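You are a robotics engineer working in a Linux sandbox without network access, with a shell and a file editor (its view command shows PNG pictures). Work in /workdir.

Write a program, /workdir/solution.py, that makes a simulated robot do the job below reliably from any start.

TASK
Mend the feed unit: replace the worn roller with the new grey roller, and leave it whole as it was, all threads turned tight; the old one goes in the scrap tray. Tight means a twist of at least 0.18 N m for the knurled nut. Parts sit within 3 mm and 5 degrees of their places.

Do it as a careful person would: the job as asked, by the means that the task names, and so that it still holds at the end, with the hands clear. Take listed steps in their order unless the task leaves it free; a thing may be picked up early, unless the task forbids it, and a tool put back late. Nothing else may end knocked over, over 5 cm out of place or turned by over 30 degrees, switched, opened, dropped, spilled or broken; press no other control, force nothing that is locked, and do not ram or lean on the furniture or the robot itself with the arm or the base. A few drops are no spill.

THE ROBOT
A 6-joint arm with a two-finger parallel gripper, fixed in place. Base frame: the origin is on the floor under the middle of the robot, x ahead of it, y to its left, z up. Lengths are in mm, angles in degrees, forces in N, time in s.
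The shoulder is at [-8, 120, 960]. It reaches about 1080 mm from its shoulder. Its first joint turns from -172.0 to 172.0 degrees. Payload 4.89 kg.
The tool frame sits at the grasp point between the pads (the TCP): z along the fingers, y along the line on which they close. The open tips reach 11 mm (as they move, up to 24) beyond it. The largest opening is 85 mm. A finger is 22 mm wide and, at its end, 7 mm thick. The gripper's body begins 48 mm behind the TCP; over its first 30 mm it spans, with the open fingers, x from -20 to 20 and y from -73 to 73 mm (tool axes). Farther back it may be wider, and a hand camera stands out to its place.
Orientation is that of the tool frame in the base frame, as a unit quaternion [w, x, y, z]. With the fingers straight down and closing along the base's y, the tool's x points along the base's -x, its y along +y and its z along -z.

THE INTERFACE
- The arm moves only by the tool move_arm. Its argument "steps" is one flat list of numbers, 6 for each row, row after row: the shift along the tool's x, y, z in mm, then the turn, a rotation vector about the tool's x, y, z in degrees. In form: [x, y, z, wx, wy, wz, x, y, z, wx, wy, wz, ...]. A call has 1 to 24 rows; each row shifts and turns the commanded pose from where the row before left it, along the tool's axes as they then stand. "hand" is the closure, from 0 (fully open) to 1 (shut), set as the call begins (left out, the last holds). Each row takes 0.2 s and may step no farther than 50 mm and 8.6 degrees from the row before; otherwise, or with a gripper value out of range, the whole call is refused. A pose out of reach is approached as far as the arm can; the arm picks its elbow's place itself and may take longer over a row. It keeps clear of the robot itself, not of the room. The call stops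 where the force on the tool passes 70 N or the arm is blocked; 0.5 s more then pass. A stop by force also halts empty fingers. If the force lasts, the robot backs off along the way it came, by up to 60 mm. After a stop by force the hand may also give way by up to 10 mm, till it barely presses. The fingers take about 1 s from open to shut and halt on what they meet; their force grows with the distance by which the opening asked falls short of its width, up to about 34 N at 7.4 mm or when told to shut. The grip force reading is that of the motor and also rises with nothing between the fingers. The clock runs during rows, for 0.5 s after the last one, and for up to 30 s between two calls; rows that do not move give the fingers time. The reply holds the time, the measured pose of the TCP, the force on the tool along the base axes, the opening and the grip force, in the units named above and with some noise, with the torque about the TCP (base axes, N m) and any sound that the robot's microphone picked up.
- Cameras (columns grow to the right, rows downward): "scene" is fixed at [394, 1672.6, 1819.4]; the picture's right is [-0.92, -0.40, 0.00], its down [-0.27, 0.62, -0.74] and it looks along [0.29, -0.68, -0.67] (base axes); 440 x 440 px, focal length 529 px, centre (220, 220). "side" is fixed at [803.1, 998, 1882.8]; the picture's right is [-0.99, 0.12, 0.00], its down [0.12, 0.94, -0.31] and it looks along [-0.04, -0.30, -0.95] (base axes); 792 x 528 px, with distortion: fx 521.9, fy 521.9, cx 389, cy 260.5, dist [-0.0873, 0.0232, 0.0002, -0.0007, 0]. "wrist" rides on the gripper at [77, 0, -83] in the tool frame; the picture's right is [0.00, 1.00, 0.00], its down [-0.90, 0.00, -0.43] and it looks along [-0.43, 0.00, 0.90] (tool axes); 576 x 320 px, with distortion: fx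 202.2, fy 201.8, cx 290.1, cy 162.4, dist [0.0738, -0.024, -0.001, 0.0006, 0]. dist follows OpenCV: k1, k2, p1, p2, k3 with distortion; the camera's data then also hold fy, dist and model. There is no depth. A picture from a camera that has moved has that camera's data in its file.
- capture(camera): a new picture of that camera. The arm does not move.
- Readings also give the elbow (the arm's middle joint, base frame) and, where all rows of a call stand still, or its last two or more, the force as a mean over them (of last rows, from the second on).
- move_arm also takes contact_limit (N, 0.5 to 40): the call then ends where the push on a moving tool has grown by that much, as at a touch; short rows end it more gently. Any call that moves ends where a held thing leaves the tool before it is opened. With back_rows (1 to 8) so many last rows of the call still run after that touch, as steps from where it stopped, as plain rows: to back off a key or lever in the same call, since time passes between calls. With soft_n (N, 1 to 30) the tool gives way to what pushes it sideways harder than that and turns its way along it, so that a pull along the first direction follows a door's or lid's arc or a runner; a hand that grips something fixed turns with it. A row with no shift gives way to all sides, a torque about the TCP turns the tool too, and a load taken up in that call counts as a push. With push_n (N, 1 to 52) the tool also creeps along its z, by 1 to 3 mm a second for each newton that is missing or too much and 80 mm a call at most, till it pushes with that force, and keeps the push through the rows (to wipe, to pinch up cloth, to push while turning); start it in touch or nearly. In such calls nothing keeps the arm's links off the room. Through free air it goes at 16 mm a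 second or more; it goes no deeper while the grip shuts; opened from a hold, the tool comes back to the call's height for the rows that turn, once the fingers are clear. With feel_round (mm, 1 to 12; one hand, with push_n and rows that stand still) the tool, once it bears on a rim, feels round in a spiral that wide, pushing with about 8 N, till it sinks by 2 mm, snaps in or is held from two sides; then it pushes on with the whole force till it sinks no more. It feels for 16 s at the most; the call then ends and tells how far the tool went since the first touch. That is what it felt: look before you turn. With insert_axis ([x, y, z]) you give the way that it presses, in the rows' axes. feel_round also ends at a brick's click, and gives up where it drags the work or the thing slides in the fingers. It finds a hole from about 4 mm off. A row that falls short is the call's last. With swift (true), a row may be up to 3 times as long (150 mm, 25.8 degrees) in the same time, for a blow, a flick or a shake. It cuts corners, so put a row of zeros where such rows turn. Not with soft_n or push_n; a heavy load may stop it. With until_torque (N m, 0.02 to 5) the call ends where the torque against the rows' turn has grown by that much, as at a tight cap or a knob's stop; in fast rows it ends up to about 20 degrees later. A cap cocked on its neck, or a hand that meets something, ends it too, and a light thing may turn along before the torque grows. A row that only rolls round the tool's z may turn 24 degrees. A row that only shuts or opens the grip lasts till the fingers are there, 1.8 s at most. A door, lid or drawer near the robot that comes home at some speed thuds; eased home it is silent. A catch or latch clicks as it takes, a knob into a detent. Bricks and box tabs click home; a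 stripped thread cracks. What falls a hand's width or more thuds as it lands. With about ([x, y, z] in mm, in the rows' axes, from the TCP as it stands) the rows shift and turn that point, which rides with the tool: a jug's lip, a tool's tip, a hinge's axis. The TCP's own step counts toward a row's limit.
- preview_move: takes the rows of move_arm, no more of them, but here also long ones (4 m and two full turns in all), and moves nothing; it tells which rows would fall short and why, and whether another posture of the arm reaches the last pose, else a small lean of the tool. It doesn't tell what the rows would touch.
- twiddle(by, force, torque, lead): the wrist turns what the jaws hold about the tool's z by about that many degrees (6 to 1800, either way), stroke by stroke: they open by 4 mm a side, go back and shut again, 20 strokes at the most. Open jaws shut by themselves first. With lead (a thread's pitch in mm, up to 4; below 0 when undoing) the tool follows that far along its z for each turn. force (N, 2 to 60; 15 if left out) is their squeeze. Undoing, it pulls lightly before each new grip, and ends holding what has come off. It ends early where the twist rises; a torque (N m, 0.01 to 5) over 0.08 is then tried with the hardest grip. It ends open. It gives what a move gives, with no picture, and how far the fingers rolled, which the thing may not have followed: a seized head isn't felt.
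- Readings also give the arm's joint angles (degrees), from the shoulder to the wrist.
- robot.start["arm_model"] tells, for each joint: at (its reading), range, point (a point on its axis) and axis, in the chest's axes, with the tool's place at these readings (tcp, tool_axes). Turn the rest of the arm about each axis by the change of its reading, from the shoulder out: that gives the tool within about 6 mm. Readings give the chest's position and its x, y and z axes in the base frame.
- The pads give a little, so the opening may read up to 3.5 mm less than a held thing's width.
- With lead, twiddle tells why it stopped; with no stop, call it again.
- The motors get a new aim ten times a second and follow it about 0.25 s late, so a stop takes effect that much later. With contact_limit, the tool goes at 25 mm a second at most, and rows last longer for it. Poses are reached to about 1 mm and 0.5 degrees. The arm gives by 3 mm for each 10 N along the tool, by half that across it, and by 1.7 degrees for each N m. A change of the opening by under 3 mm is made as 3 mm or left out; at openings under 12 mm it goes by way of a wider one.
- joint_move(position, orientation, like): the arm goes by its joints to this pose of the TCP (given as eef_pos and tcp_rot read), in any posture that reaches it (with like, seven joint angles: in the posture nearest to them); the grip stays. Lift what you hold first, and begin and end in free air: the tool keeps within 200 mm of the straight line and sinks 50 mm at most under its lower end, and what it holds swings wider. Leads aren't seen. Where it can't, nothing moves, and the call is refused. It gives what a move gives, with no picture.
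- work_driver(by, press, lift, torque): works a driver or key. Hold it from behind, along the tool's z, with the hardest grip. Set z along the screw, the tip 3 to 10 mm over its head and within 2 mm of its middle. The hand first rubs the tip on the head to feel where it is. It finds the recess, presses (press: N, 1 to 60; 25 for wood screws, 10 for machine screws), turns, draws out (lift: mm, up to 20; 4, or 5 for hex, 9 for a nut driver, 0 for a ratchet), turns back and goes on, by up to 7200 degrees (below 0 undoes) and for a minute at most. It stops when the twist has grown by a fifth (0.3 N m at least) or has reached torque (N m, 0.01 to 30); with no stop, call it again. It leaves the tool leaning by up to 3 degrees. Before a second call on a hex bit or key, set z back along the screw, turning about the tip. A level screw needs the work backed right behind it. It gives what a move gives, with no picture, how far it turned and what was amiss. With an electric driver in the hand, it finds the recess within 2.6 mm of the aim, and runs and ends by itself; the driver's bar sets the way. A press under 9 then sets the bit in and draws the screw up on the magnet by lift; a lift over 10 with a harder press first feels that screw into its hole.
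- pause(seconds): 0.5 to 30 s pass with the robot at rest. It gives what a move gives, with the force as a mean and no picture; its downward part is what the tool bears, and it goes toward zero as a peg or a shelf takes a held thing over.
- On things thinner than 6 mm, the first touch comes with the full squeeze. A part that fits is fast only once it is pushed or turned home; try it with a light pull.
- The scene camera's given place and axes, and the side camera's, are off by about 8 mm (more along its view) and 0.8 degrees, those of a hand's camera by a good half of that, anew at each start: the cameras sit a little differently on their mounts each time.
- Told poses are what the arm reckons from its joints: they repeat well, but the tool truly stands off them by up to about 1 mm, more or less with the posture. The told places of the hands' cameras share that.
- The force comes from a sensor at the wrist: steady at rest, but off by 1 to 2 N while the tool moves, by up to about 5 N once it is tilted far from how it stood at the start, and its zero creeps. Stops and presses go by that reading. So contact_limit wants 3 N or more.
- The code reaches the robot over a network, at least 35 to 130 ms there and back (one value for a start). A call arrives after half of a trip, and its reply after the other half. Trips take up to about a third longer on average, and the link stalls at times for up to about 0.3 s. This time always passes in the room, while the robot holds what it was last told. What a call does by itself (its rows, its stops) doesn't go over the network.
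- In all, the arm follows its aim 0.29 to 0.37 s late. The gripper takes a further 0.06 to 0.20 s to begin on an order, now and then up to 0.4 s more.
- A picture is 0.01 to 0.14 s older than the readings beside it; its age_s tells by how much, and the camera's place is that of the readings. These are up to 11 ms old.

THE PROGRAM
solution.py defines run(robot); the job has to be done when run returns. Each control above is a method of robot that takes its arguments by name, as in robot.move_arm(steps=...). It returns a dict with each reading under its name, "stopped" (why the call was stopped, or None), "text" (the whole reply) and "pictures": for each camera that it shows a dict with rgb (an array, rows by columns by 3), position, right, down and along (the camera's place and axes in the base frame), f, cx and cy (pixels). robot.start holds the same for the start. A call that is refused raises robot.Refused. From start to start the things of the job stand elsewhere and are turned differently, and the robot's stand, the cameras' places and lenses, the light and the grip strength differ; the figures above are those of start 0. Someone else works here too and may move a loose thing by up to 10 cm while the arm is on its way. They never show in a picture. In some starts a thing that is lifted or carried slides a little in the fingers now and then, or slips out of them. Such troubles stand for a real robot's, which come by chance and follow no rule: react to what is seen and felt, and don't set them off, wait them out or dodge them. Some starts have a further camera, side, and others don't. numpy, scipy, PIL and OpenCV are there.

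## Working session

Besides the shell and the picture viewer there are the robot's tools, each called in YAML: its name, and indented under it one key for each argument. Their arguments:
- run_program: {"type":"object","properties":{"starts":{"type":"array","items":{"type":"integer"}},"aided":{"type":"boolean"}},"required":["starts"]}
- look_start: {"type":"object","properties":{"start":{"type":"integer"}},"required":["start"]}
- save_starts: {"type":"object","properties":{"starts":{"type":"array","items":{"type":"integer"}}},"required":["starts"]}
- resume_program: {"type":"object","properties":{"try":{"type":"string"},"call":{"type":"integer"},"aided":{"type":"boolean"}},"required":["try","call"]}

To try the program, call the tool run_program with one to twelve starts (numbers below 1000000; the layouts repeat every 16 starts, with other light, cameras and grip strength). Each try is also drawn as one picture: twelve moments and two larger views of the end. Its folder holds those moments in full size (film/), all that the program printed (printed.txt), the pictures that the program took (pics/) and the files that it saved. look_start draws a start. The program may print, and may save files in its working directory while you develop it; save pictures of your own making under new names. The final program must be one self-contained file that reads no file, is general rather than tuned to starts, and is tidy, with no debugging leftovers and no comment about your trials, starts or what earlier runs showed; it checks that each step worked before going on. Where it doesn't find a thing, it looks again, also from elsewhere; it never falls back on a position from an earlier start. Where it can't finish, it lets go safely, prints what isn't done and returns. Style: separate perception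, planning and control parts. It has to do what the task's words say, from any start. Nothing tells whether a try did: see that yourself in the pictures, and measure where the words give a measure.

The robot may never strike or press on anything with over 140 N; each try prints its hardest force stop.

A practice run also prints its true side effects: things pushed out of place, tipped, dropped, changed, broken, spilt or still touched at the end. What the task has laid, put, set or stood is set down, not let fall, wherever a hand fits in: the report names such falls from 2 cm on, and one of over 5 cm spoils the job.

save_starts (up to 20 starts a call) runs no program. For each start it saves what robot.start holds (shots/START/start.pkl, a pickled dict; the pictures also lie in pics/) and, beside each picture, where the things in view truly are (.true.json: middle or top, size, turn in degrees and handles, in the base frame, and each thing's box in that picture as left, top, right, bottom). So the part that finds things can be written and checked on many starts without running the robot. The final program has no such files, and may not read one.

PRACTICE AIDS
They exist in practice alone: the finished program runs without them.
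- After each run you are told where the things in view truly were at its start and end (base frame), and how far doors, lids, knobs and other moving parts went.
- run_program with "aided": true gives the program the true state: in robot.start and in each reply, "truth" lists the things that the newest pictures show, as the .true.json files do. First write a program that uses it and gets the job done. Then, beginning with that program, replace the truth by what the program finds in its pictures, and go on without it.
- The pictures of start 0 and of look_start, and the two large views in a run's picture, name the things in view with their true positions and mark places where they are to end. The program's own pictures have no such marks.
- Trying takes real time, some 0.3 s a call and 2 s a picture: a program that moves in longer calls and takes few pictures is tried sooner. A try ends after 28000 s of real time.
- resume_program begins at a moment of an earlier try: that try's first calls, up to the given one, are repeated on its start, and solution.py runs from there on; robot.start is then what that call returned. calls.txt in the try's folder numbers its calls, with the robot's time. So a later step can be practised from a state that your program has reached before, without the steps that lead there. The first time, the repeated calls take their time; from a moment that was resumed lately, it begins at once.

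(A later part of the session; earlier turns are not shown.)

```bash
cd /workdir; cat solution.py; cat dev/base.py; cat dev/view.py dev/summ.py; python dev/summ.py; ls runs/009_start16; cat runs/009_start16/calls.txt | head -40
```

```text
import numpy as np, pickle, time
from scipy.spatial.transform import Rotation as Rot
def quatR(q): return Rot.from_quat([q[1],q[2],q[3],q[0]]).as_matrix()
def rot(v): return Rot.from_rotvec(v,degrees=True).as_matrix()
def axes(yaw,tilt=(0,0,0)): return rot(tilt)@rot([0,0,yaw])@np.diag([-1.,1,-1])
def H(w): return float(np.clip(1-w/85,0,1))
def Rmax(z): return np.hypot(np.sqrt(816.8**2-(z+242.1-960)**2)+100,134)
def az(p): return np.degrees(np.arctan2(p[1],p[0]-60))
def rad(p): return np.hypot(p[1],p[0]-60)
def polar(a,r,z): return np.array([60+r*np.cos(np.radians(a)),r*np.sin(np.radians(a)),z])
def clamp(p,m=12): return polar(az(p),min(rad(p),Rmax(p[2])-m),p[2])
def short(r):
    return ' | '.join(l for l in r['text'].split('\n') if not l.startswith(('chest','elbow','tcp_rot','time','eef','force','moment','opening','grip')))
def T(r):
    t=r['truth']; return t['things'] if isinstance(t,dict) else t
def find(r,name):
    return [x for x in T(r) if x['name']==name]
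class Arm:
    def __init__(s,robot):
        s.r=robot; s.last=robot.start; s.shots=[]; s.sync()
    def note(s,r,tag=''):
        s.last=r
        if 0: print(tag,'t',r['time'],'pos',r['eef_pos'],'j7',r['joint angles'][6],'F',r['force'],'M',r['moment'],'open',r['opening'],r['grip_force'],'stop',r['stopped'],r.get('sound',''))
        return r
    def sync(s):
        s.p=np.array(s.last['eef_pos']); s.R=quatR(s.last['tcp_rot']); j=s.last['joint angles']
        y=np.degrees(np.arctan2(-s.R[0,1],s.R[1,1])); s.yaw=y+360*np.round((j[0]-j[6]-y)/360)
        s.tilt=Rot.from_matrix(s.R@axes(s.yaw).T).as_rotvec(degrees=True)
    def go(s,p=None,yaw=None,tilt=(0,0,0),step=45,turn=8.2,wait=0,**kw):
        p=s.p.copy() if p is None else np.array(p,float); yaw=s.yaw if yaw is None else yaw; tilt=np.array(tilt,float)
        ang=abs(yaw-s.yaw)+np.linalg.norm(tilt-s.tilt)
        n=int(max(1,np.ceil(np.linalg.norm(p-s.p)/step),np.ceil(ang/turn)))
        rows=[[0.]*6]*wait; pc,Rc=s.p.copy(),s.R.copy(); p0=s.p.copy()
        for k in np.arange(1,n+1)/n:
            d=np.round(Rc.T@(s.p+k*(p-s.p)-pc),1); w=np.round(Rot.from_matrix(Rc.T@axes(s.yaw+k*(yaw-s.yaw),s.tilt+k*(tilt-s.tilt))).as_rotvec(degrees=True),1)
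            rows.append(list(d)+list(w)); pc=pc+Rc@d; Rc=Rc@rot(w)
        for i in range(0,len(rows),24):
            r=s.r.move_arm(steps=[float(v) for row in rows[i:i+24] for v in row],**kw)
            s.note(r,'go %s %.0f'%(np.round(p,1),yaw))
            if r['stopped']:
                if "row's line" in r['stopped']:
                    d=(p-p0)/np.linalg.norm(p-p0); s.p=p0+d*((np.array(r['eef_pos'])-p0)@d)
                else: s.sync()
                return r
        s.p,s.R,s.yaw,s.tilt=pc,Rc,yaw,tilt
        if np.linalg.norm(np.array(r['eef_pos'])-p)>4: raise RuntimeError('short')
        return r
    def hand(s,h,n=1):
        return s.note(s.r.move_arm(steps=[0.]*6*n,hand=h),'hand')
    def shot(s,tag='',cam='wrist'):
        r=s.r.capture(camera=cam)
        s.shots.append(dict(tag=tag,pic=r['pictures'][cam],reading={k:v for k,v in s.last.items() if k not in('pictures','truth')},truth=r.get('truth')))
        pickle.dump(s.shots,open('shots.pkl','wb'))
        return r
def run(robot):
    a=Arm(robot)
    fast=dict(turn=20,swift=True,step=60)
    N=sorted([np.array(x['centre']) for x in find(robot.start,'knurled nut')],key=lambda n:az(n))[0]
    A=az(N); P=np.array([N[0],N[1],0])
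    def at(z): return P+[0,0,z]
    a.go([a.p[0],a.p[1],1100]); a.go(at(1000),A-10,hand=H(36),**fast); a.go(at(930)); a.go(at(900.2))
    # centre by force at two yaws
    for y in (A-10,A+80,A-10,A+80):
        a.go(at(900.2),y,hand=H(36),wait=2); r0=robot.pause(seconds=0.5); a.hand(1.); r=robot.pause(seconds=0.5)
        d=np.array(r['force'])-r0['force']; dp=np.array(r['eef_pos'])-r0['eef_pos']
        print('centre',round(y),np.round(d,1),np.round(dp,2),r['eef_pos'],r0['moment'],r['moment']); P[:2]+=0.15*d[:2]
    a.go(at(900.2),A-10,hand=H(36),wait=2); a.hand(1.)
    log=[]; y=A-10
    for k in range(12):
        y+=3; r=a.go(None,y); log.append('%d:%.2f'%(y-A+10,r['moment'][2]))
    print('undo',' '.join(log)); r=a.go(None,A+120); y=A+120
    a.go(None,A+60); y=A+60; log=[]
    for k in range(50):
        y-=3; r=a.go(None,y); m=r['moment'][2]; log.append('%d:%.2f'%(y-A+10,m))
        if 'heard' in r['text'] and r.get('heard'): log.append(str(r.get('heard')))
        if m>(0.3 if A>42 else 2): break
    print('tight',' '.join(log))
    print([robot.pause(seconds=0.5)['moment'] for k in range(3)], a.last['force'], a.last['tcp_rot'],a.last['grip_force'])
    a.hand(H(36)); print(robot.pause(seconds=0.5)['moment'])
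    a.go(None,A+30); a.hand(1.); y=A+30; log=[]
    for k in range(8):
        y+=2; r=a.go(None,y); log.append('%d:%.2f'%(y-A-30,r['moment'][2]))
    print('undo again',' '.join(log))
    a.hand(H(36)); a.go(at(930))
    for y in (A-90,A,A+90):
        a.go(at(1050),y,**fast); a.shot('hand','scene'); a.shot('hand','side')
    print(list(a.last))
import numpy as np, pickle, time
from scipy.spatial.transform import Rotation as Rot
def quatR(q): return Rot.from_quat([q[1],q[2],q[3],q[0]]).as_matrix()
def rot(v): return Rot.from_rotvec(v,degrees=True).as_matrix()
def axes(yaw,tilt=(0,0,0)): return rot(tilt)@rot([0,0,yaw])@np.diag([-1.,1,-1])
def H(w): return float(np.clip(1-w/85,0,1))
def Rmax(z): return np.hypot(np.sqrt(816.8**2-(z+242.1-960)**2)+100,134)
def az(p): return np.degrees(np.arctan2(p[1],p[0]-60))
def rad(p): return np.hypot(p[1],p[0]-60)
def polar(a,r,z): return np.array([60+r*np.cos(np.radians(a)),r*np.sin(np.radians(a)),z])
def clamp(p,m=12): return polar(az(p),min(rad(p),Rmax(p[2])-m),p[2])
def short(r):
    return ' | '.join(l for l in r['text'].split('\n') if not l.startswith(('chest','elbow','tcp_rot','time','eef','force','moment','opening','grip')))
def T(r):
    t=r['truth']; return t['things'] if isinstance(t,dict) else t
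def find(r,name):
    return [x for x in T(r) if x['name']==name]
class Arm:
    def __init__(s,robot):
        s.r=robot; s.last=robot.start; s.shots=[]; s.sync()
    def note(s,r,tag=''):
        s.last=r
        print(tag,'t',r['time'],'pos',r['eef_pos'],'j7',r['joint angles'][6],'F',r['force'],'M',r['moment'],'open',r['opening'],r['grip_force'],'stop',r['stopped'],r.get('sound',''))
        return r
    def sync(s):
        s.p=np.array(s.last['eef_pos']); s.R=quatR(s.last['tcp_rot']); j=s.last['joint angles']
        y=np.degrees(np.arctan2(-s.R[0,1],s.R[1,1])); s.yaw=y+360*np.round((j[0]-j[6]-y)/360)
        s.tilt=Rot.from_matrix(s.R@axes(s.yaw).T).as_rotvec(degrees=True)
    def go(s,p=None,yaw=None,tilt=(0,0,0),step=45,turn=8.2,wait=0,**kw):
        p=s.p.copy() if p is None else np.array(p,float); yaw=s.yaw if yaw is None else yaw; tilt=np.array(tilt,float)
        ang=abs(yaw-s.yaw)+np.linalg.norm(tilt-s.tilt)
        n=int(max(1,np.ceil(np.linalg.norm(p-s.p)/step),np.ceil(ang/turn)))
        rows=[[0.]*6]*wait; pc,Rc=s.p.copy(),s.R.copy(); p0=s.p.copy()
        for k in np.arange(1,n+1)/n:
            d=np.round(Rc.T@(s.p+k*(p-s.p)-pc),1); w=np.round(Rot.from_matrix(Rc.T@axes(s.yaw+k*(yaw-s.yaw),s.tilt+k*(tilt-s.tilt))).as_rotvec(degrees=True),1)
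            rows.append(list(d)+list(w)); pc=pc+Rc@d; Rc=Rc@rot(w)
        for i in range(0,len(rows),24):
            r=s.r.move_arm(steps=[float(v) for row in rows[i:i+24] for v in row],**kw)
            s.note(r,'go %s %.0f'%(np.round(p,1),yaw))
            if r['stopped']:
                if "row's line" in r['stopped']:
                    d=(p-p0)/np.linalg.norm(p-p0); s.p=p0+d*((np.array(r['eef_pos'])-p0)@d)
                else: s.sync()
                return r
        s.p,s.R,s.yaw,s.tilt=pc,Rc,yaw,tilt
        if np.linalg.norm(np.array(r['eef_pos'])-p)>4: raise RuntimeError('short')
        return r
    def hand(s,h,n=1):
        return s.note(s.r.move_arm(steps=[0.]*6*n,hand=h),'hand')
    def shot(s,tag='',cam='wrist'):
        r=s.r.capture(camera=cam)
        s.shots.append(dict(tag=tag,pic=r['pictures'][cam],reading={k:v for k,v in s.last.items() if k not in('pictures','truth')},truth=r.get('truth')))
        pickle.dump(s.shots,open('shots.pkl','wb'))
        return r
import pickle,sys,numpy as np,cv2
from PIL import Image
def mont(ims,nc,scale,out):
    ims=[cv2.resize(i,None,fx=scale,fy=scale,interpolation=cv2.INTER_CUBIC) for i in ims]
    h=max(i.shape[0] for i in ims); w=max(i.shape[1] for i in ims); nr=(len(ims)+nc-1)//nc
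    M=np.zeros((h*nr,w*nc,3),np.uint8)
    for k,i in enumerate(ims): M[(k//nc)*h:(k//nc)*h+i.shape[0],(k%nc)*w:(k%nc)*w+i.shape[1]]=i
    Image.fromarray(M).save(out)
if __name__=='__main__':
    S=pickle.load(open(sys.argv[1],'rb')); idx=eval(sys.argv[2]); nc=int(sys.argv[3]); sc=float(sys.argv[4])
    crop=eval(sys.argv[5]) if len(sys.argv)>5 else None
    ims=[]
    for i in idx:
        im=S[i]['pic']['rgb']
        if crop: im=im[crop[1]:crop[3],crop[0]:crop[2]]
        ims.append(np.ascontiguousarray(im))
    mont(ims,nc,sc,'dev/v.png')
import pickle, json, glob, numpy as np
for s in range(16):
    d=pickle.load(open(f'shots/{s}/start.pkl','rb'))
    th={}
    for f in glob.glob(f'shots/{s}/pics/*.true.json'):
        for t in json.load(open(f))['things']:
            key=(t['name'],tuple(t.get('centre',t.get('top'))))
            th[key]=t
    print('==',s,d['eef_pos'],d['tcp_rot'],d['joint angles'],d['chest position'],list(d['pictures']))
    for k in sorted(th):
        t=th[k]; print('   ',k,t['size'],t['yaw'],t.get('tilt'),t.get('foot_top_z'))
== 0 [484.4, 393.5, 1061.3] [0.0, 0.0, 1.0, 0.0] [29.5, 10.6, 0.0, 90.4, 101.0, 90.0, 29.4] [-0.2, 0.0, 960.0] ['scene', 'wrist', 'side']
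    ('brass bush', (581.0, 523.0, 858.0)) [22.0, 22.0, 12.0] -49.0 0 [852.0, 864.0]
    ('bridge plate', (581.0, 523.0, 869.0)) [130.0, 24.0, 9.0] -49.0 0 [865.0, 874.0]
    ('drive gear', (581.0, 523.0, 807.0)) [45.0, 45.0, 10.0] -49.0 0 [802.0, 812.0]
    ('feed unit', (581.0, 523.0, 831.0)) [144.0, 84.0, 102.0] -49.0 0 [780.0, 882.0]
    ('feed unit leaflet', (359.0, 768.0, 913.0)) [420.0, 193.0, 265.0] -47.0 0 [780.0, 1045.0]
    ('grey roller', (726.0, 470.0, 800.0)) [36.0, 36.0, 40.0] 150.0 0 [780.0, 820.0]
    ('knurled nut', (547.0, 563.0, 881.0)) [26.0, 26.0, 14.0] -49.0 0 [874.0, 888.0]
    ('knurled nut', (615.0, 484.0, 881.0)) [26.0, 26.0, 14.0] -49.0 0 [874.0, 888.0]
    ('scrap', (837.0, 369.0, 784.0)) [124.0, 94.0] -60.0 None None
    ('scrap tray', (837.0, 369.0, 794.0)) [130.0, 100.0, 28.0] -60.0 0 [780.0, 808.0]
    ('worn roller', (581.0, 523.0, 832.0)) [36.0, 36.0, 40.0] -49.0 0 [812.0, 852.0]
== 1 [323.6, 412.3, 1079.2] [0.0, 0.0, 1.0, 0.0] [41.5, -2.2, 0.0, 101.5, 99.4, 90.0, 41.5] [-0.0, 0.2, 959.8] ['scene', 'wrist', 'side']
    ('bridge plate', (486.0, 500.0, 869.0)) [130.0, 24.0, 9.0] -12.0 0 [865.0, 874.0]
    ('drive gear', (486.0, 500.0, 807.0)) [45.0, 45.0, 10.0] -12.0 0 [802.0, 812.0]
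    ('feed unit', (486.0, 500.0, 831.0)) [144.0, 84.0, 102.0] -12.0 0 [780.0, 882.0]
    ('grey roller', (606.0, 444.0, 800.0)) [36.0, 36.0, 40.0] 124.0 0 [780.0, 820.0]
    ('knurled nut', (435.0, 511.0, 881.0)) [26.0, 26.0, 14.0] -12.0 0 [874.0, 888.0]
    ('knurled nut', (537.0, 489.0, 881.0)) [26.0, 26.0, 14.0] -12.0 0 [874.0, 888.0]
    ('scrap', (720.0, 290.0, 784.0)) [124.0, 94.0] -35.0 None None
    ('worn roller', (486.0, 500.0, 832.0)) [36.0, 36.0, 40.0] -12.0 0 [812.0, 852.0]
== 2 [552.0, 10.5, 1070.3] [0.0, 0.0, 1.0, 0.0] [-14.6, -1.6, 0.0, 102.2, 100.7, 90.0, -14.6] [-0.2, -0.1, 960.0] ['scene', 'wrist', 'side']
    ('brass bush', (606.0, 581.0, 858.0)) [22.0, 22.0, 12.0] -48.0 0 [852.0, 864.0]
    ('bridge plate', (606.0, 581.0, 869.0)) [130.0, 24.0, 9.0] -48.0 0 [865.0, 874.0]
    ('drive gear', (606.0, 581.0, 807.0)) [45.0, 45.0, 10.0] -48.0 0 [802.0, 812.0]
    ('feed unit', (606.0, 581.0, 831.0)) [144.0, 84.0, 102.0] -48.0 0 [780.0, 882.0]
    ('grey roller', (727.0, 600.0, 800.0)) [36.0, 36.0, 40.0] 108.0 0 [780.0, 820.0]
    ('knurled nut', (571.0, 619.0, 881.0)) [26.0, 26.0, 14.0] -48.0 0 [874.0, 888.0]
    ('knurled nut', (641.0, 542.0, 881.0)) [26.0, 26.0, 14.0] -48.0 0 [874.0, 888.0]
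    ('scrap', (833.0, 364.0, 784.0)) [124.0, 94.0] -15.0 None None
    ('worn roller', (606.0, 581.0, 832.0)) [36.0, 36.0, 40.0] -48.0 0 [812.0, 852.0]
== 3 [391.4, 376.0, 1075.3] [0.001, 0.0, 1.0, 0.0] [33.1, -0.5, 0.0, 100.4, 100.0, 90.0, 33.1] [0.1, -0.1, 960.1] ['scene', 'wrist', 'side']
    ('brass bush', (573.0, 498.0, 858.0)) [22.0, 22.0, 12.0] -77.0 0 [852.0, 864.0]
    ('bridge plate', (573.0, 498.0, 869.0)) [130.0, 24.0, 9.0] -77.0 0 [865.0, 874.0]
    ('drive gear', (573.0, 498.0, 807.0)) [45.0, 45.0, 10.0] -77.0 0 [802.0, 812.0]
    ('feed unit', (573.0, 498.0, 831.0)) [144.0, 84.0, 102.0] -77.0 0 [780.0, 882.0]
    ('feed unit leaflet', (256.0, 732.0, 913.0)) [420.0, 193.0, 265.0] -49.0 0 [780.0, 1045.0]
    ('grey roller', (686.0, 390.0, 800.0)) [36.0, 36.0, 40.0] 124.0 0 [780.0, 820.0]
    ('knurled nut', (562.0, 549.0, 881.0)) [26.0, 26.0, 14.0] -77.0 0 [874.0, 888.0]
    ('knurled nut', (585.0, 448.0, 881.0)) [26.0, 26.0, 14.0] -77.0 0 [874.0, 888.0]
    ('scrap', (742.0, 254.0, 784.0)) [124.0, 94.0] -81.0 None None
    ('worn roller', (573.0, 498.0, 832.0)) [36.0, 36.0, 40.0] -77.0 0 [812.0, 852.0]
== 4 [139.5, 543.1, 1151.0] [0.0, 0.0, 1.0, 0.0] [67.6, 5.4, 0.0, 83.1, 88.6, 90.0, 67.6] [0.0, -0.1, 960.0] ['scene', 'wrist', 'side']
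    ('bridge plate', (593.0, 500.0, 869.0)) [130.0, 24.0, 9.0] -31.0 0 [865.0, 874.0]
    ('drive gear', (593.0, 500.0, 807.0)) [45.0, 45.0, 10.0] -31.0 0 [802.0, 812.0]
    ('feed unit', (593.0, 500.0, 831.0)) [144.0, 84.0, 102.0] -31.0 0 [780.0, 882.0]
    ('feed unit leaflet', (339.0, 680.0, 913.0)) [420.0, 193.0, 265.0] -46.0 0 [780.0, 1045.0]
    ('grey roller', (656.0, 396.0, 800.0)) [36.0, 36.0, 40.0] 123.0 0 [780.0, 820.0]
    ('knurled nut', (548.0, 527.0, 881.0)) [26.0, 26.0, 14.0] -31.0 0 [874.0, 888.0]
    ('knurled nut', (637.0, 473.0, 881.0)) [26.0, 26.0, 14.0] -31.0 0 [874.0, 888.0]
    ('scrap', (775.0, 231.0, 784.0)) [124.0, 94.0] -26.0 None None
    ('worn roller', (593.0, 500.0, 832.0)) [36.0, 36.0, 40.0] -31.0 0 [812.0, 852.0]
== 5 [407.8, 387.9, 1120.3] [0.0, 0.0, 1.0, 0.0] [33.2, 1.7, 0.0, 91.6, 93.3, 90.0, 33.2] [0.1, -0.1, 960.0] ['scene', 'wrist', 'side']
    ('bridge plate', (633.0, 657.0, 869.0)) [130.0, 24.0, 9.0] 20.0 0 [865.0, 874.0]
    ('drive gear', (633.0, 657.0, 807.0)) [45.0, 45.0, 10.0] 20.0 0 [802.0, 812.0]
    ('feed unit', (633.0, 657.0, 831.0)) [144.0, 84.0, 102.0] 20.0 0 [780.0, 882.0]
    ('grey roller', (674.0, 548.0, 800.0)) [36.0, 36.0, 40.0] 126.0 0 [780.0, 820.0]
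    ('knurled nut', (584.0, 639.0, 881.0)) [26.0, 26.0, 14.0] 20.0 0 [874.0, 888.0]
    ('knurled nut', (681.0, 675.0, 881.0)) [26.0, 26.0, 14.0] 20.0 0 [874.0, 888.0]
    ('scrap', (774.0, 342.0, 784.0)) [124.0, 94.0] -54.0 None None
    ('worn roller', (633.0, 657.0, 832.0)) [36.0, 36.0, 40.0] 20.0 0 [812.0, 852.0]
== 6 [116.9, 481.7, 1104.1] [0.001, -0.001, 1.0, -0.002] [67.3, -3.1, 0.0, 98.7, 95.4, 90.1, 67.2] [-0.1, -0.2, 960.0] ['scene', 'wrist', 'side']
    ('brass bush', (640.0, 659.0, 858.0)) [22.0, 22.0, 12.0] -61.0 0 [852.0, 864.0]
    ('bridge plate', (640.0, 659.0, 869.0)) [130.0, 24.0, 9.0] -61.0 0 [865.0, 874.0]
    ('drive gear', (640.0, 659.0, 807.0)) [45.0, 45.0, 10.0] -61.0 0 [802.0, 812.0]
    ('feed unit', (640.0, 659.0, 831.0)) [144.0, 84.0, 102.0] -61.0 0 [780.0, 882.0]
    ('feed unit leaflet', (299.0, 766.0, 913.0)) [420.0, 193.0, 265.0] -51.0 0 [780.0, 1045.0]
    ('grey roller', (641.0, 479.0, 800.0)) [36.0, 36.0, 40.0] 127.0 0 [780.0, 820.0]
    ('knurled nut', (615.0, 705.0, 881.0)) [26.0, 26.0, 14.0] -61.0 0 [874.0, 888.0]
    ('knurled nut', (665.0, 613.0, 881.0)) [26.0, 26.0, 14.0] -61.0 0 [874.0, 888.0]
    ('scrap', (801.0, 312.0, 784.0)) [124.0, 94.0] -57.0 None None
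    ('worn roller', (640.0, 659.0, 832.0)) [36.0, 36.0, 40.0] -61.0 0 [812.0, 852.0]
== 7 [318.6, -363.8, 1044.3] [0.0, 0.0, 1.0, -0.001] [-72.1, -7.4, 0.0, 111.5, 104.1, 90.0, -72.0] [0.1, 0.1, 960.0] ['scene', 'wrist', 'side']
    ('bridge plate', (838.0, -195.0, 869.0)) [130.0, 24.0, 9.0] -54.0 0 [865.0, 874.0]
    ('drive gear', (838.0, -195.0, 807.0)) [45.0, 45.0, 10.0] -54.0 0 [802.0, 812.0]
    ('feed unit', (838.0, -195.0, 831.0)) [144.0, 84.0, 102.0] -54.0 0 [780.0, 882.0]
    ('grey roller', (698.0, -326.0, 800.0)) [36.0, 36.0, 40.0] 80.0 0 [780.0, 820.0]
    ('knurled nut', (807.0, -153.0, 881.0)) [26.0, 26.0, 14.0] -54.0 0 [874.0, 888.0]
    ('knurled nut', (868.0, -237.0, 881.0)) [26.0, 26.0, 14.0] -54.0 0 [874.0, 888.0]
    ('scrap', (668.0, -477.0, 784.0)) [124.0, 94.0] -72.0 None None
    ('scrap tray', (668.0, -477.0, 794.0)) [130.0, 100.0, 28.0] -72.0 0 [780.0, 808.0]
    ('worn roller', (838.0, -195.0, 832.0)) [36.0, 36.0, 40.0] -54.0 0 [812.0, 852.0]
== 8 [396.5, 417.6, 1063.0] [0.0, 0.0, 1.0, 0.0] [36.7, 4.8, 0.0, 96.8, 101.6, 90.0, 36.7] [-0.1, -0.2, 960.0] ['scene', 'wrist', 'side']
    ('bridge plate', (675.0, 608.0, 869.0)) [130.0, 24.0, 9.0] 31.0 0 [865.0, 874.0]
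    ('drive gear', (675.0, 608.0, 807.0)) [45.0, 45.0, 10.0] 31.0 0 [802.0, 812.0]
    ('feed unit', (675.0, 608.0, 831.0)) [144.0, 84.0, 102.0] 31.0 0 [780.0, 882.0]
    ('feed unit leaflet', (347.0, 723.0, 913.0)) [420.0, 193.0, 265.0] -47.0 0 [780.0, 1045.0]
    ('grey roller', (722.0, 508.0, 800.0)) [36.0, 36.0, 40.0] 136.0 0 [780.0, 820.0]
    ('knurled nut', (631.0, 581.0, 881.0)) [26.0, 26.0, 14.0] 31.0 0 [874.0, 888.0]
    ('knurled nut', (720.0, 635.0, 881.0)) [26.0, 26.0, 14.0] 31.0 0 [874.0, 888.0]
    ('scrap', (815.0, 303.0, 784.0)) [124.0, 94.0] -63.0 None None
    ('worn roller', (675.0, 608.0, 832.0)) [36.0, 36.0, 40.0] 31.0 0 [812.0, 852.0]
== 9 [532.2, 175.8, 1060.2] [0.0, 0.0, 1.0, 0.0] [5.0, 0.3, 0.0, 101.9, 102.2, 90.0, 5.0] [-0.1, 0.0, 959.9] ['scene', 'wrist', 'side']
    ('bridge plate', (702.0, 474.0, 869.0)) [130.0, 24.0, 9.0] -115.0 0 [865.0, 874.0]
    ('drive gear', (702.0, 474.0, 807.0)) [45.0, 45.0, 10.0] -115.0 0 [802.0, 812.0]
    ('feed unit', (702.0, 474.0, 831.0)) [144.0, 84.0, 102.0] -115.0 0 [780.0, 882.0]
    ('grey roller', (753.0, 381.0, 800.0)) [36.0, 36.0, 40.0] 131.0 0 [780.0, 820.0]
    ('knurled nut', (680.0, 427.0, 881.0)) [26.0, 26.0, 14.0] -115.0 0 [874.0, 888.0]
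    ('knurled nut', (724.0, 521.0, 881.0)) [26.0, 26.0, 14.0] -115.0 0 [874.0, 888.0]
    ('scrap', (822.0, 244.0, 784.0)) [124.0, 94.0] -71.0 None None
    ('scrap tray', (822.0, 244.0, 794.0)) [130.0, 100.0, 28.0] -71.0 0 [780.0, 808.0]
    ('worn roller', (702.0, 474.0, 832.0)) [36.0, 36.0, 40.0] -115.0 0 [812.0, 852.0]
== 10 [227.6, 457.0, 1076.5] [0.0, 0.0, 1.0, 0.001] [53.9, -2.5, 0.0, 102.2, 99.7, 89.9, 53.9] [-0.0, 0.0, 960.2] ['scene', 'wrist', 'side']
    ('brass bush', (635.0, 582.0, 858.0)) [22.0, 22.0, 12.0] -26.0 0 [852.0, 864.0]
    ('bridge plate', (635.0, 582.0, 869.0)) [130.0, 24.0, 9.0] -26.0 0 [865.0, 874.0]
    ('drive gear', (635.0, 582.0, 807.0)) [45.0, 45.0, 10.0] -26.0 0 [802.0, 812.0]
    ('feed unit', (635.0, 582.0, 831.0)) [144.0, 84.0, 102.0] -26.0 0 [780.0, 882.0]
    ('feed unit leaflet', (320.0, 793.0, 913.0)) [420.0, 193.0, 265.0] -44.0 0 [780.0, 1045.0]
    ('grey roller', (769.0, 475.0, 800.0)) [36.0, 36.0, 40.0] 119.0 0 [780.0, 820.0]
    ('knurled nut', (589.0, 605.0, 881.0)) [26.0, 26.0, 14.0] -26.0 0 [874.0, 888.0]
    ('knurled nut', (682.0, 559.0, 881.0)) [26.0, 26.0, 14.0] -26.0 0 [874.0, 888.0]
    ('scrap', (803.0, 333.0, 784.0)) [124.0, 94.0] -55.0 None None
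    ('worn roller', (635.0, 582.0, 832.0)) [36.0, 36.0, 40.0] -26.0 0 [812.0, 852.0]
== 11 [617.3, -15.0, 1101.9] [0.0, 0.0, 1.0, 0.0] [-15.4, 6.9, 0.0, 88.6, 95.5, 90.0, -15.4] [0.0, -0.2, 959.8] ['scene', 'wrist', 'side']
    ('bridge plate', (678.0, 588.0, 869.0)) [130.0, 24.0, 9.0] -85.0 0 [865.0, 874.0]
    ('drive gear', (678.0, 588.0, 807.0)) [45.0, 45.0, 10.0] -85.0 0 [802.0, 812.0]
    ('feed unit', (678.0, 588.0, 831.0)) [144.0, 84.0, 102.0] -85.0 0 [780.0, 882.0]
    ('grey roller', (835.0, 507.0, 800.0)) [36.0, 36.0, 40.0] 161.0 0 [780.0, 820.0]
    ('knurled nut', (674.0, 640.0, 881.0)) [26.0, 26.0, 14.0] -85.0 0 [874.0, 888.0]
    ('knurled nut', (682.0, 536.0, 881.0)) [26.0, 26.0, 14.0] -85.0 0 [874.0, 888.0]
    ('scrap', (873.0, 360.0, 784.0)) [124.0, 94.0] -36.0 None None
    ('worn roller', (678.0, 588.0, 832.0)) [36.0, 36.0, 40.0] -85.0 0 [812.0, 852.0]
== 12 [191.5, 498.7, 1058.9] [0.0, 0.0, 1.0, 0.0] [60.2, 2.0, 0.0, 100.3, 102.4, 90.0, 60.2] [-0.1, 0.0, 960.0] ['scene', 'wrist', 'side']
    ('brass bush', (616.0, 624.0, 858.0)) [22.0, 22.0, 12.0] -39.0 0 [852.0, 864.0]
    ('bridge plate', (616.0, 624.0, 869.0)) [130.0, 24.0, 9.0] -39.0 0 [865.0, 874.0]
    ('drive gear', (616.0, 624.0, 807.0)) [45.0, 45.0, 10.0] -39.0 0 [802.0, 812.0]
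    ('feed unit', (616.0, 624.0, 831.0)) [144.0, 84.0, 102.0] -39.0 0 [780.0, 882.0]
    ('feed unit leaflet', (309.0, 827.0, 913.0)) [420.0, 193.0, 265.0] -40.0 0 [780.0, 1045.0]
    ('grey roller', (692.0, 497.0, 800.0)) [36.0, 36.0, 40.0] 138.0 0 [780.0, 820.0]
    ('knurled nut', (575.0, 657.0, 881.0)) [26.0, 26.0, 14.0] -39.0 0 [874.0, 888.0]
    ('knurled nut', (656.0, 592.0, 881.0)) [26.0, 26.0, 14.0] -39.0 0 [874.0, 888.0]
    ('scrap', (831.0, 320.0, 784.0)) [124.0, 94.0] -25.0 None None
    ('worn roller', (616.0, 624.0, 832.0)) [36.0, 36.0, 40.0] -39.0 0 [812.0, 852.0]
== 13 [43.2, 434.0, 1131.2] [-0.001, 0.0, 1.0, -0.001] [74.2, -10.6, 0.0, 101.2, 90.5, 89.9, 74.2] [-0.1, 0.1, 959.9] ['scene', 'wrist', 'side']
    ('bridge plate', (633.0, 651.0, 869.0)) [130.0, 24.0, 9.0] -2.0 0 [865.0, 874.0]
    ('drive gear', (633.0, 651.0, 807.0)) [45.0, 45.0, 10.0] -2.0 0 [802.0, 812.0]
    ('feed unit', (633.0, 651.0, 831.0)) [144.0, 84.0, 102.0] -2.0 0 [780.0, 882.0]
    ('grey roller', (704.0, 507.0, 800.0)) [36.0, 36.0, 40.0] 158.0 0 [780.0, 820.0]
    ('knurled nut', (581.0, 653.0, 881.0)) [26.0, 26.0, 14.0] -2.0 0 [874.0, 888.0]
    ('knurled nut', (685.0, 649.0, 881.0)) [26.0, 26.0, 14.0] -2.0 0 [874.0, 888.0]
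    ('scrap', (758.0, 357.0, 784.0)) [124.0, 94.0] -70.0 None None
    ('worn roller', (633.0, 651.0, 832.0)) [36.0, 36.0, 40.0] -2.0 0 [812.0, 852.0]
== 14 [328.8, 477.7, 1117.3] [0.0, 0.001, 1.0, 0.0] [46.5, 5.4, 0.0, 88.1, 93.5, 90.0, 46.6] [0.0, 0.0, 960.1] ['scene', 'wrist', 'side']
    ('brass bush', (648.0, 502.0, 858.0)) [22.0, 22.0, 12.0] -57.0 0 [852.0, 864.0]
    ('bridge plate', (648.0, 502.0, 869.0)) [130.0, 24.0, 9.0] -57.0 0 [865.0, 874.0]
    ('drive gear', (648.0, 502.0, 807.0)) [45.0, 45.0, 10.0] -57.0 0 [802.0, 812.0]
    ('feed unit', (648.0, 502.0, 831.0)) [144.0, 84.0, 102.0] -57.0 0 [780.0, 882.0]
    ('grey roller', (737.0, 564.0, 800.0)) [36.0, 36.0, 40.0] 153.0 0 [780.0, 820.0]
    ('knurled nut', (619.0, 545.0, 881.0)) [26.0, 26.0, 14.0] -57.0 0 [874.0, 888.0]
    ('knurled nut', (676.0, 458.0, 881.0)) [26.0, 26.0, 14.0] -57.0 0 [874.0, 888.0]
    ('scrap', (810.0, 430.0, 784.0)) [124.0, 94.0] -39.0 None None
    ('worn roller', (648.0, 502.0, 832.0)) [36.0, 36.0, 40.0] -57.0 0 [812.0, 852.0]
== 15 [358.7, 316.8, 1071.7] [-0.001, 0.0, 1.0, -0.001] [28.8, -9.7, 0.0, 109.2, 99.4, 90.1, 28.8] [0.1, 0.0, 960.1] ['scene', 'wrist', 'side']
    ('bridge plate', (635.0, 507.0, 869.0)) [130.0, 24.0, 9.0] -63.0 0 [865.0, 874.0]
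    ('drive gear', (635.0, 507.0, 807.0)) [45.0, 45.0, 10.0] -63.0 0 [802.0, 812.0]
    ('feed unit', (635.0, 507.0, 831.0)) [144.0, 84.0, 102.0] -63.0 0 [780.0, 882.0]
    ('grey roller', (725.0, 405.0, 800.0)) [36.0, 36.0, 40.0] 130.0 0 [780.0, 820.0]
    ('knurled nut', (611.0, 553.0, 881.0)) [26.0, 26.0, 14.0] -63.0 0 [874.0, 888.0]
    ('knurled nut', (659.0, 461.0, 881.0)) [26.0, 26.0, 14.0] -63.0 0 [874.0, 888.0]
    ('scrap', (772.0, 271.0, 784.0)) [124.0, 94.0] -58.0 None None
    ('worn roller', (635.0, 507.0, 832.0)) [36.0, 36.0, 40.0] -63.0 0 [812.0, 852.0]
calls.txt
film
film.png
pics
printed.txt
shots.pkl
solution.py
1 1.4 s move_arm
2 3.0 s move_arm
3 3.0 s capture
4 4.5 s move_arm
5 4.5 s capture
6 5.7 s move_arm
7 5.8 s capture
8 7.0 s move_arm
9 7.1 s capture
10 8.2 s move_arm
11 8.3 s capture
12 9.5 s move_arm
13 9.6 s capture
14 11.0 s move_arm
15 11.1 s capture
16 12.9 s move_arm
17 12.9 s capture
18 15.4 s move_arm
19 15.5 s capture
20 17.1 s move_arm
21 17.2 s capture
22 19.2 s move_arm
23 20.6 s move_arm
24 20.7 s capture
25 22.3 s move_arm
26 22.3 s capture
27 23.7 s move_arm
28 24.9 s move_arm
29 25.0 s capture
30 26.2 s move_arm
31 27.8 s move_arm
32 29.0 s move_arm
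33 30.2 s move_arm
34 30.2 s capture
35 31.9 s move_arm
36 33.4 s move_arm
37 35.0 s move_arm
38 36.6 s move_arm
39 36.7 s capture
40 38.1 s move_arm
```

View /workdir/start0/pics/000_scene.png

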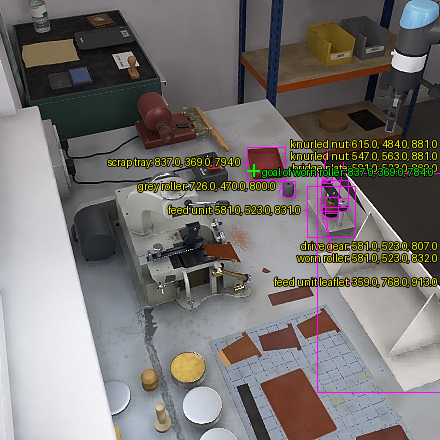

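View /workdir/start0/pics/000_wrist.png

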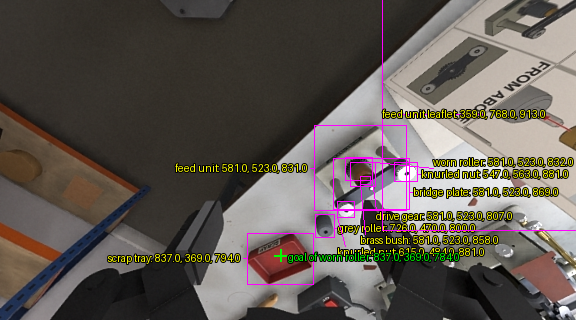

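```bash
cd /workdir; for r in 005 007 008; do echo "=== $r"; sed -n '/^def run/,$p' runs/${r}_start0/solution.py; done
```

```text
=== 005
def run(robot):
    a=Arm(robot); t0=time.time()
    U=np.array([581,523.4]); uy=-49.2; ax=np.array([np.cos(np.radians(uy)),np.sin(np.radians(uy))])
    Y=uy+180   # camera away from leaflet
    def P(xy,z): return [xy[0],xy[1],z]
    def roll(deg,hand,wait,lead=0,rate=24,**kw):
        n=int(np.ceil(abs(deg)/rate)); rows=[0.]*6*wait+[0,0,lead*deg/360/n,0,0,deg/n]*n
        r=robot.move_arm(steps=rows,hand=hand,**kw); a.note(r,'roll %.0f'%deg)
        if r['stopped']: a.sync()
        else: a.R=a.R@Rot.from_euler('z',deg,degrees=True).as_matrix(); a.p=a.p+[0,0,-lead*deg/360]
        return r
    def T(tag): tr(a.shot(tag),ALL); print('real',time.time()-t0)
    def place(xy,z,yaw,w):
        a.go(P(xy,a.p[2]),down(yaw)); a.go(P(xy,z+8)); T('preplace'); a.go(P(xy,z-4),step=2,contact_limit=4); a.hand(H(w)); a.go(P(xy,z+30)); T('placed'); a.go(P(xy,930))
    def pick(xy,z,yaw,w):
        a.go(P(xy,930),down(yaw),hand=H(w+14)); a.go(P(xy,z+30)); T('prepick'); a.go(P(xy,z)); a.hand(H(w-9)); T('picked'); a.go(P(xy,z+30),step=8); a.go(P(xy,930)); T('lifted')
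    def insert(xy,z0,z1,yaw,w,release=True):
        a.go(P(xy,930),down(yaw)); a.go(P(xy,z0)); T('preins'); r=a.go(P(xy,z1-3),step=3,contact_limit=5); T('ins')
        if r['eef_pos'][2]>z1+2.5:
            r=robot.move_arm(steps=[0.]*12,push_n=10,feel_round=4); a.note(r,'feel'); print(short(r)); a.sync(); T('felt')
        if release: a.hand(H(w)); a.go(P(xy,930)); T('done')
    a.go([600,450,1080],down(41))
    a.go(P(U,1000),down(Y-45),hand=H(38))
    nuts=[U+52*ax,U-52*ax]; spots=[np.array([680,380.]),np.array([720,340.])]
    for N,S in zip(nuts,spots):
        a.go(P(N,930),down(Y-170),hand=H(36)); a.go(P(N,899.6))
        for k in range(16):
            r=roll(-180,H(16),3,lead=1,rate=24 if k else 8)
            if k>=11:
                z=a.p[2]; r=a.go(a.p+[0,0,5],step=1,contact_limit=5); T('pull')
                if not r['stopped']: break
            roll(180,H(34),2)
            if k in (0,1,5): T('stroke')
        a.go(P(N,930)); place(S,805.6,Y-90,38)
    PS=np.array([770,570.]); BS=np.array([700,620.])
    pick(U,890.1,Y,24); place(PS,805.1,Y-0,38)
    pick(U,877.2,Y,22); place(BS,805.2,Y,36)
    pick(U,850,Y,36); place([837,369],822,Y,46)
    pick([726,470],818,Y,36); insert(U,920,850,Y,48)
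    pick(BS,805.2,Y,22); insert(U,905,877.2,Y,36)
    pick(PS,805.1,Y,24); insert(U,912,890.1,Y,38)
    for N,S in zip(nuts,spots):
        pick(S,805.6,Y-90,26); insert(N,915,905.6,Y+10,0,release=False)
        for k in range(16):
            r=roll(180,H(16),3,lead=1,rate=24 if k<10 else 8,until_torque=0.1)
            if r['stopped']: break
            roll(-180,H(34),2)
            if k in (0,1,5): T('stroke')
        T('snug')
        for k in range(12):
            r=roll(2,H(16),0)
            if abs(r['moment'][2])>0.35: break
        a.hand(H(36)); a.go(P(N,930)); T('tight')
    a.go(P(U,930),down(Y-90)); T('end')
=== 007
def run(robot):
    a=Arm(robot); t0=time.time()
    U=np.array([580.8,523.3]); uy=-49.2; ax=np.array([np.cos(np.radians(uy)),np.sin(np.radians(uy))])
    Y=uy+180
    def P(xy,z): return [xy[0],xy[1],z]
    def roll(deg,hand,wait,lead=0,rate=24,**kw):
        n=int(np.ceil(abs(deg)/rate)); rows=[0.]*6*wait+[0,0,lead*deg/360/n,0,0,deg/n]*n
        r=robot.move_arm(steps=rows,hand=hand,**kw); a.note(r,'roll %.0f'%deg)
        if r['stopped']: a.sync()
        else: a.R=a.R@Rot.from_euler('z',deg,degrees=True).as_matrix(); a.p=a.p+[0,0,-lead*deg/360]
        return r
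    def T(tag,names=ALL): print('#',tag,len(a.shots)); tr(a.shot(tag),names)
    def place(xy,z,yaw,w):
        a.go(P(xy,a.p[2]),down(yaw)); a.go(P(xy,z+8)); a.go(P(xy,z-4),step=2,contact_limit=4); a.hand(H(w)); a.go(P(xy,z+30)); T('placed'); a.go(P(xy,930))
    def pick(xy,z,yaw,w,top=930):
        a.go(P(xy,top),down(yaw),hand=H(w+14)); a.go(P(xy,z+30)); T('prepick'); a.go(P(xy,z)); a.hand(1.); T('picked'); a.go(P(xy,z+30),step=8); a.go(P(xy,top)); T('lifted')
    def tol(xy,z0,z1,yaw,offs):
        for o in offs:
            a.go(P(xy+o[:2],z0),down(yaw+o[2])); print('TOL',o); r=a.go(P(xy+o[:2],z1),step=3,contact_limit=6); a.go(P(xy+o[:2],z0),step=8)
    def insert(xy,z0,z1,yaw,w,release=True):
        a.go(P(xy,930),down(yaw)); a.go(P(xy,z0)); T('preins'); r=a.go(P(xy,z1-3),step=3,contact_limit=5); T('ins')
        if r['eef_pos'][2]>z1+2.5:
            r=robot.move_arm(steps=[0.]*12,push_n=10,feel_round=4); a.note(r,'feel'); print(short(r)); a.sync(); T('felt')
            if r['eef_pos'][2]>z1+2.5: raise RuntimeError('miss')
        if release: a.hand(H(w)); a.go(P(xy,930)); T('done')
    a.go([740,550,880]); a.go([700,520,930],down(Y))
    nuts=[U+52*ax,U-52*ax]; spots=[np.array([681.3,379.5]),np.array([720,340.])]
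    PS=np.array([761.7,567.8]); BS=np.array([690,600.])
    offs=[np.array(o) for o in ([0,0,0],[0.8,0,0],[0,1.4,0],[-2,0,0],[0,-2.7,0])]
    pick(U,877.2,Y,22); tol(U,908,886,Y,offs); a.go(P(U,930)); place(BS,805.2,Y,36)
    pick(U,850,Y,36); tol(U,920,895,Y,offs); a.go(P(U,930)); T('bare'); place([837,369],822,Y,46)
    a.go(P(U,930)); T('bare')
    pick([726,470],818,Y,36); insert(U,920,850,Y,48)
    pick(BS,805.2,Y,22); insert(U,908,877.2,Y,36)
    a.go([700,520,930]); a.go([740,550,880]);  pick(PS,805.1,Y,24,top=880); a.go([700,520,930]); a.go(P(U,930))
    tol(U,914,889,Y,offs+[np.array([0,0,1.]),np.array([0,0,-2.])]); insert(U,914,890.1,Y,38)
    for N,S in zip(nuts,spots):
        pick(S,805.6,Y-60,26); a.go(P(N,930),down(199)); tol(N,913,902,199,offs); insert(N,913,905.6,199,0,release=False)
        for k in range(16):
            r=roll(180,1.,3,lead=1,rate=24 if k<10 else 10,until_torque=0.1)
            if r['stopped']: print(r['stopped']); break
            roll(-180,H(34),2)
            if k in (0,1,5): T('stroke',('knurled nut','feed unit'))
        T('snug')
        for k in range(15):
            r=roll(2,1.,0)
            if abs(r['moment'][2])>0.35: break
        T('tight'); a.hand(H(36)); a.go(P(N,930)); T('tight')
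    a.go(P(U,930),down(Y-90)); T('end')
=== 008
def run(robot):
    a=Arm(robot); t0=time.time()
    U=np.array([580.8,523.3]); uy=-49.2; ax=np.array([np.cos(np.radians(uy)),np.sin(np.radians(uy))])
    Y=uy+180
    def P(xy,z): return [xy[0],xy[1],z]
    def roll(deg,hand,wait,lead=0,rate=24,**kw):
        n=int(np.ceil(abs(deg)/rate)); rows=[0.]*6*wait+[0,0,lead*deg/360/n,0,0,deg/n]*n
        r=robot.move_arm(steps=rows,hand=hand,**kw); a.note(r,'roll %.0f'%deg)
        if r['stopped']: a.sync()
        else: a.R=a.R@Rot.from_euler('z',deg,degrees=True).as_matrix(); a.p=a.p+[0,0,-lead*deg/360]
        return r
    def T(tag,names=ALL): print('#',tag,len(a.shots)); tr(a.shot(tag),names)
    def place(xy,z,yaw,w):
        a.go(P(xy,a.p[2]),down(yaw)); a.go(P(xy,z+8)); a.go(P(xy,z-4),step=2,contact_limit=4); a.hand(H(w)); a.go(P(xy,z+30)); T('placed'); a.go(P(xy,930))
    def pick(xy,z,yaw,w,top=930):
        a.go(P(xy,top),down(yaw),hand=H(w+14)); a.go(P(xy,z+30)); T('prepick'); a.go(P(xy,z)); a.hand(1.); T('picked'); a.go(P(xy,z+30),step=8); a.go(P(xy,top)); T('lifted')
    def tol(xy,z0,z1,yaw,offs):
        for o in offs:
            a.go(P(xy+o[:2],z0),down(yaw+o[2])); print('TOL',o); r=a.go(P(xy+o[:2],z1),step=3,contact_limit=6); a.go(P(xy+o[:2],z0),step=8)
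    def insert(xy,z0,z1,yaw,w,release=True):
        a.go(P(xy,930),down(yaw)); a.go(P(xy,z0)); T('preins'); r=a.go(P(xy,z1-3),step=3,contact_limit=5); T('ins')
        if r['eef_pos'][2]>z1+2.5:
            r=robot.move_arm(steps=[0.]*12,push_n=10,feel_round=4); a.note(r,'feel'); print(short(r)); a.sync(); T('felt')
            if r['eef_pos'][2]>z1+2.5: raise RuntimeError('miss')
        if release: a.hand(H(w)); a.go(P(xy,930)); T('done')
    nuts=[U+52*ax,U-52*ax]; spots=[np.array([681.3,379.5]),np.array([720,340.])]
    offs=[np.array(o) for o in ([0,0,0],[0.8,0,0],[0,1.4,0],[-2,0,0],[0,-2.7,0])]
    a.hand(H(38)); a.go(P(U,930),down(Y)); T('plateon')
    for N,S in zip(nuts[:1],spots):
        pick(S,805.6,Y-60,26); a.go(P(N,930),down(199)); tol(N,913,902,199,offs); insert(N,913,905.6,199,0,release=False)
        for k in range(16):
            r=roll(180,1.,3,lead=1,rate=24 if k<10 else 10,until_torque=0.1)
            if r['stopped']: print(r['stopped']); break
            roll(-180,H(34),2)
            e=np.array(P(N,905.6-0.5*(k+1)))-a.last['eef_pos']; print('err',e)
            if k in (0,1,5): T('stroke',('knurled nut','feed unit'))
        T('snug')
        for k in range(25):
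            r=roll(2,1.,0)
            if abs(r['moment'][2])>0.45: break
        T('tight'); a.hand(H(36)); a.go(P(N,930)); T('tight')
    a.go(P(U,930),down(Y-90)); T('end')
```

```bash
cd /workdir; for r in 005 007 008 ; do echo "=== $r"; wc runs/${r}_start0/printed.txt; done; cut -c1-190 runs/005_start0/printed.txt | tail -40; cat runs/012_start2/printed.txt | cut -c1-400
```

```text
=== 005
  19  195 1338 runs/005_start0/printed.txt
=== 007
  203  5458 31067 runs/007_start0/printed.txt
=== 008
  115  2943 16567 runs/008_start0/printed.txt
go [ 600.  450. 1080.] t 1.7 pos [599.8, 449.9, 1079.4] rot [-0.003, -0.349, 0.937, -0.003] F [-1.7, -0.1, -0.3] M [0.02, -0.23, 0.01] open 85.1 0.0 stop None []
go [ 581.   523.4 1000. ] t 3.7 pos [581.3, 523.9, 999.7] rot [-0.002, -0.68, 0.733, -0.002] F [-0.4, -0.3, 0.2] M [0.03, -0.05, 0.01] open 38.4 0.0 stop None []
go [615. 484. 930.] t 7.6 pos [614.7, 484.1, 929.4] rot [-0.001, 0.334, 0.943, -0.001] F [-0.5, 0.1, -0.6] M [-0.05, -0.07, 0.0] open 35.2 0.2 stop None []
go [615.  484.  899.6] t 8.5 pos [614.8, 484.2, 899.0] rot [-0.001, 0.334, 0.943, -0.001] F [-0.9, -0.2, -0.3] M [0.0, -0.11, 0.02] open 35.2 0.0 stop None []
Traceback (most recent call last):
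  File "solution.py", line 73, in run
    r=roll(-180,H(16),3,lead=1,rate=24 if k else 8)
  File "solution.py", line 53, in roll
    r=robot.move_arm(steps=rows,hand=hand,**kw); a.note(r,'roll %.0f'%deg)
Refused: steps must be a list of 6 to 144 entries
centre 33 [0.1 0.8 0.2] [-0.1  0.2  0.2] [641.3, 542.4, 900.8] [-0.06, 0.02, 0.0] [-0.16, 0.03, 0.02]
centre 123 [-2.1 -1.5  0.8] [-0.5 -0.3  0. ] [640.9, 542.0, 900.7] [-0.09, 0.0, -0.01] [-0.14, 0.13, -0.03]
centre 33 [-0.5  0.9  0.5] [-0.1  0.2  0.1] [640.9, 542.1, 900.9] [-0.05, 0.0, -0.01] [-0.02, 0.03, -0.02]
centre 123 [ 0.8  0.  -0.3] [ 0.  0. -1.] [641.0, 541.9, 900.0] [-0.09, 0.01, 0.01] [-0.08, 0.09, 0.01]
undo 3:-0.06 6:-0.05 9:-0.03 12:-0.03 15:-0.04 18:-0.04 21:-0.01 24:-0.03 27:-0.04 30:-0.03 32:-0.03 35:-0.03
tight 67:0.01 63:0.02 60:0.02 57:0.00 54:0.03 51:0.02 48:0.00 45:0.04 42:0.02 39:0.01 36:0.01 33:0.01 30:0.03 27:0.03 24:0.04 21:0.04 18:0.03 15:0.01 12:0.02 9:0.02 6:0.03 3:0.04 0:0.06 -2:0.07 -5:0.06 -8:0.10 -11:0.09 -14:0.14 -17:0.10 -20:0.13 -23:0.17 -26:0.22 -29:0.24 -32:0.32
[[-0.02, 0.09, 0.16], [-0.04, 0.12, 0.1], [0.04, 0.06, 0.1]] [0.3, -0.1, 0.5] [0.0, -0.013, 1.0, 0.0] 40.1
[0.1, 0.05, 0.0]
undo again 1:-0.26 3:-0.21 5:-0.19 7:-0.16 9:-0.13 11:-0.15 13:-0.09 15:-0.11
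['stopped', 'text', 'time', 'eef_pos', 'tcp_rot', 'force', 'moment', 'opening', 'grip_force', 'joint angles', 'elbow', "joints allow a turn about the tool's z of", 'chest position', 'chest axes', 'truth', 'pictures']
```

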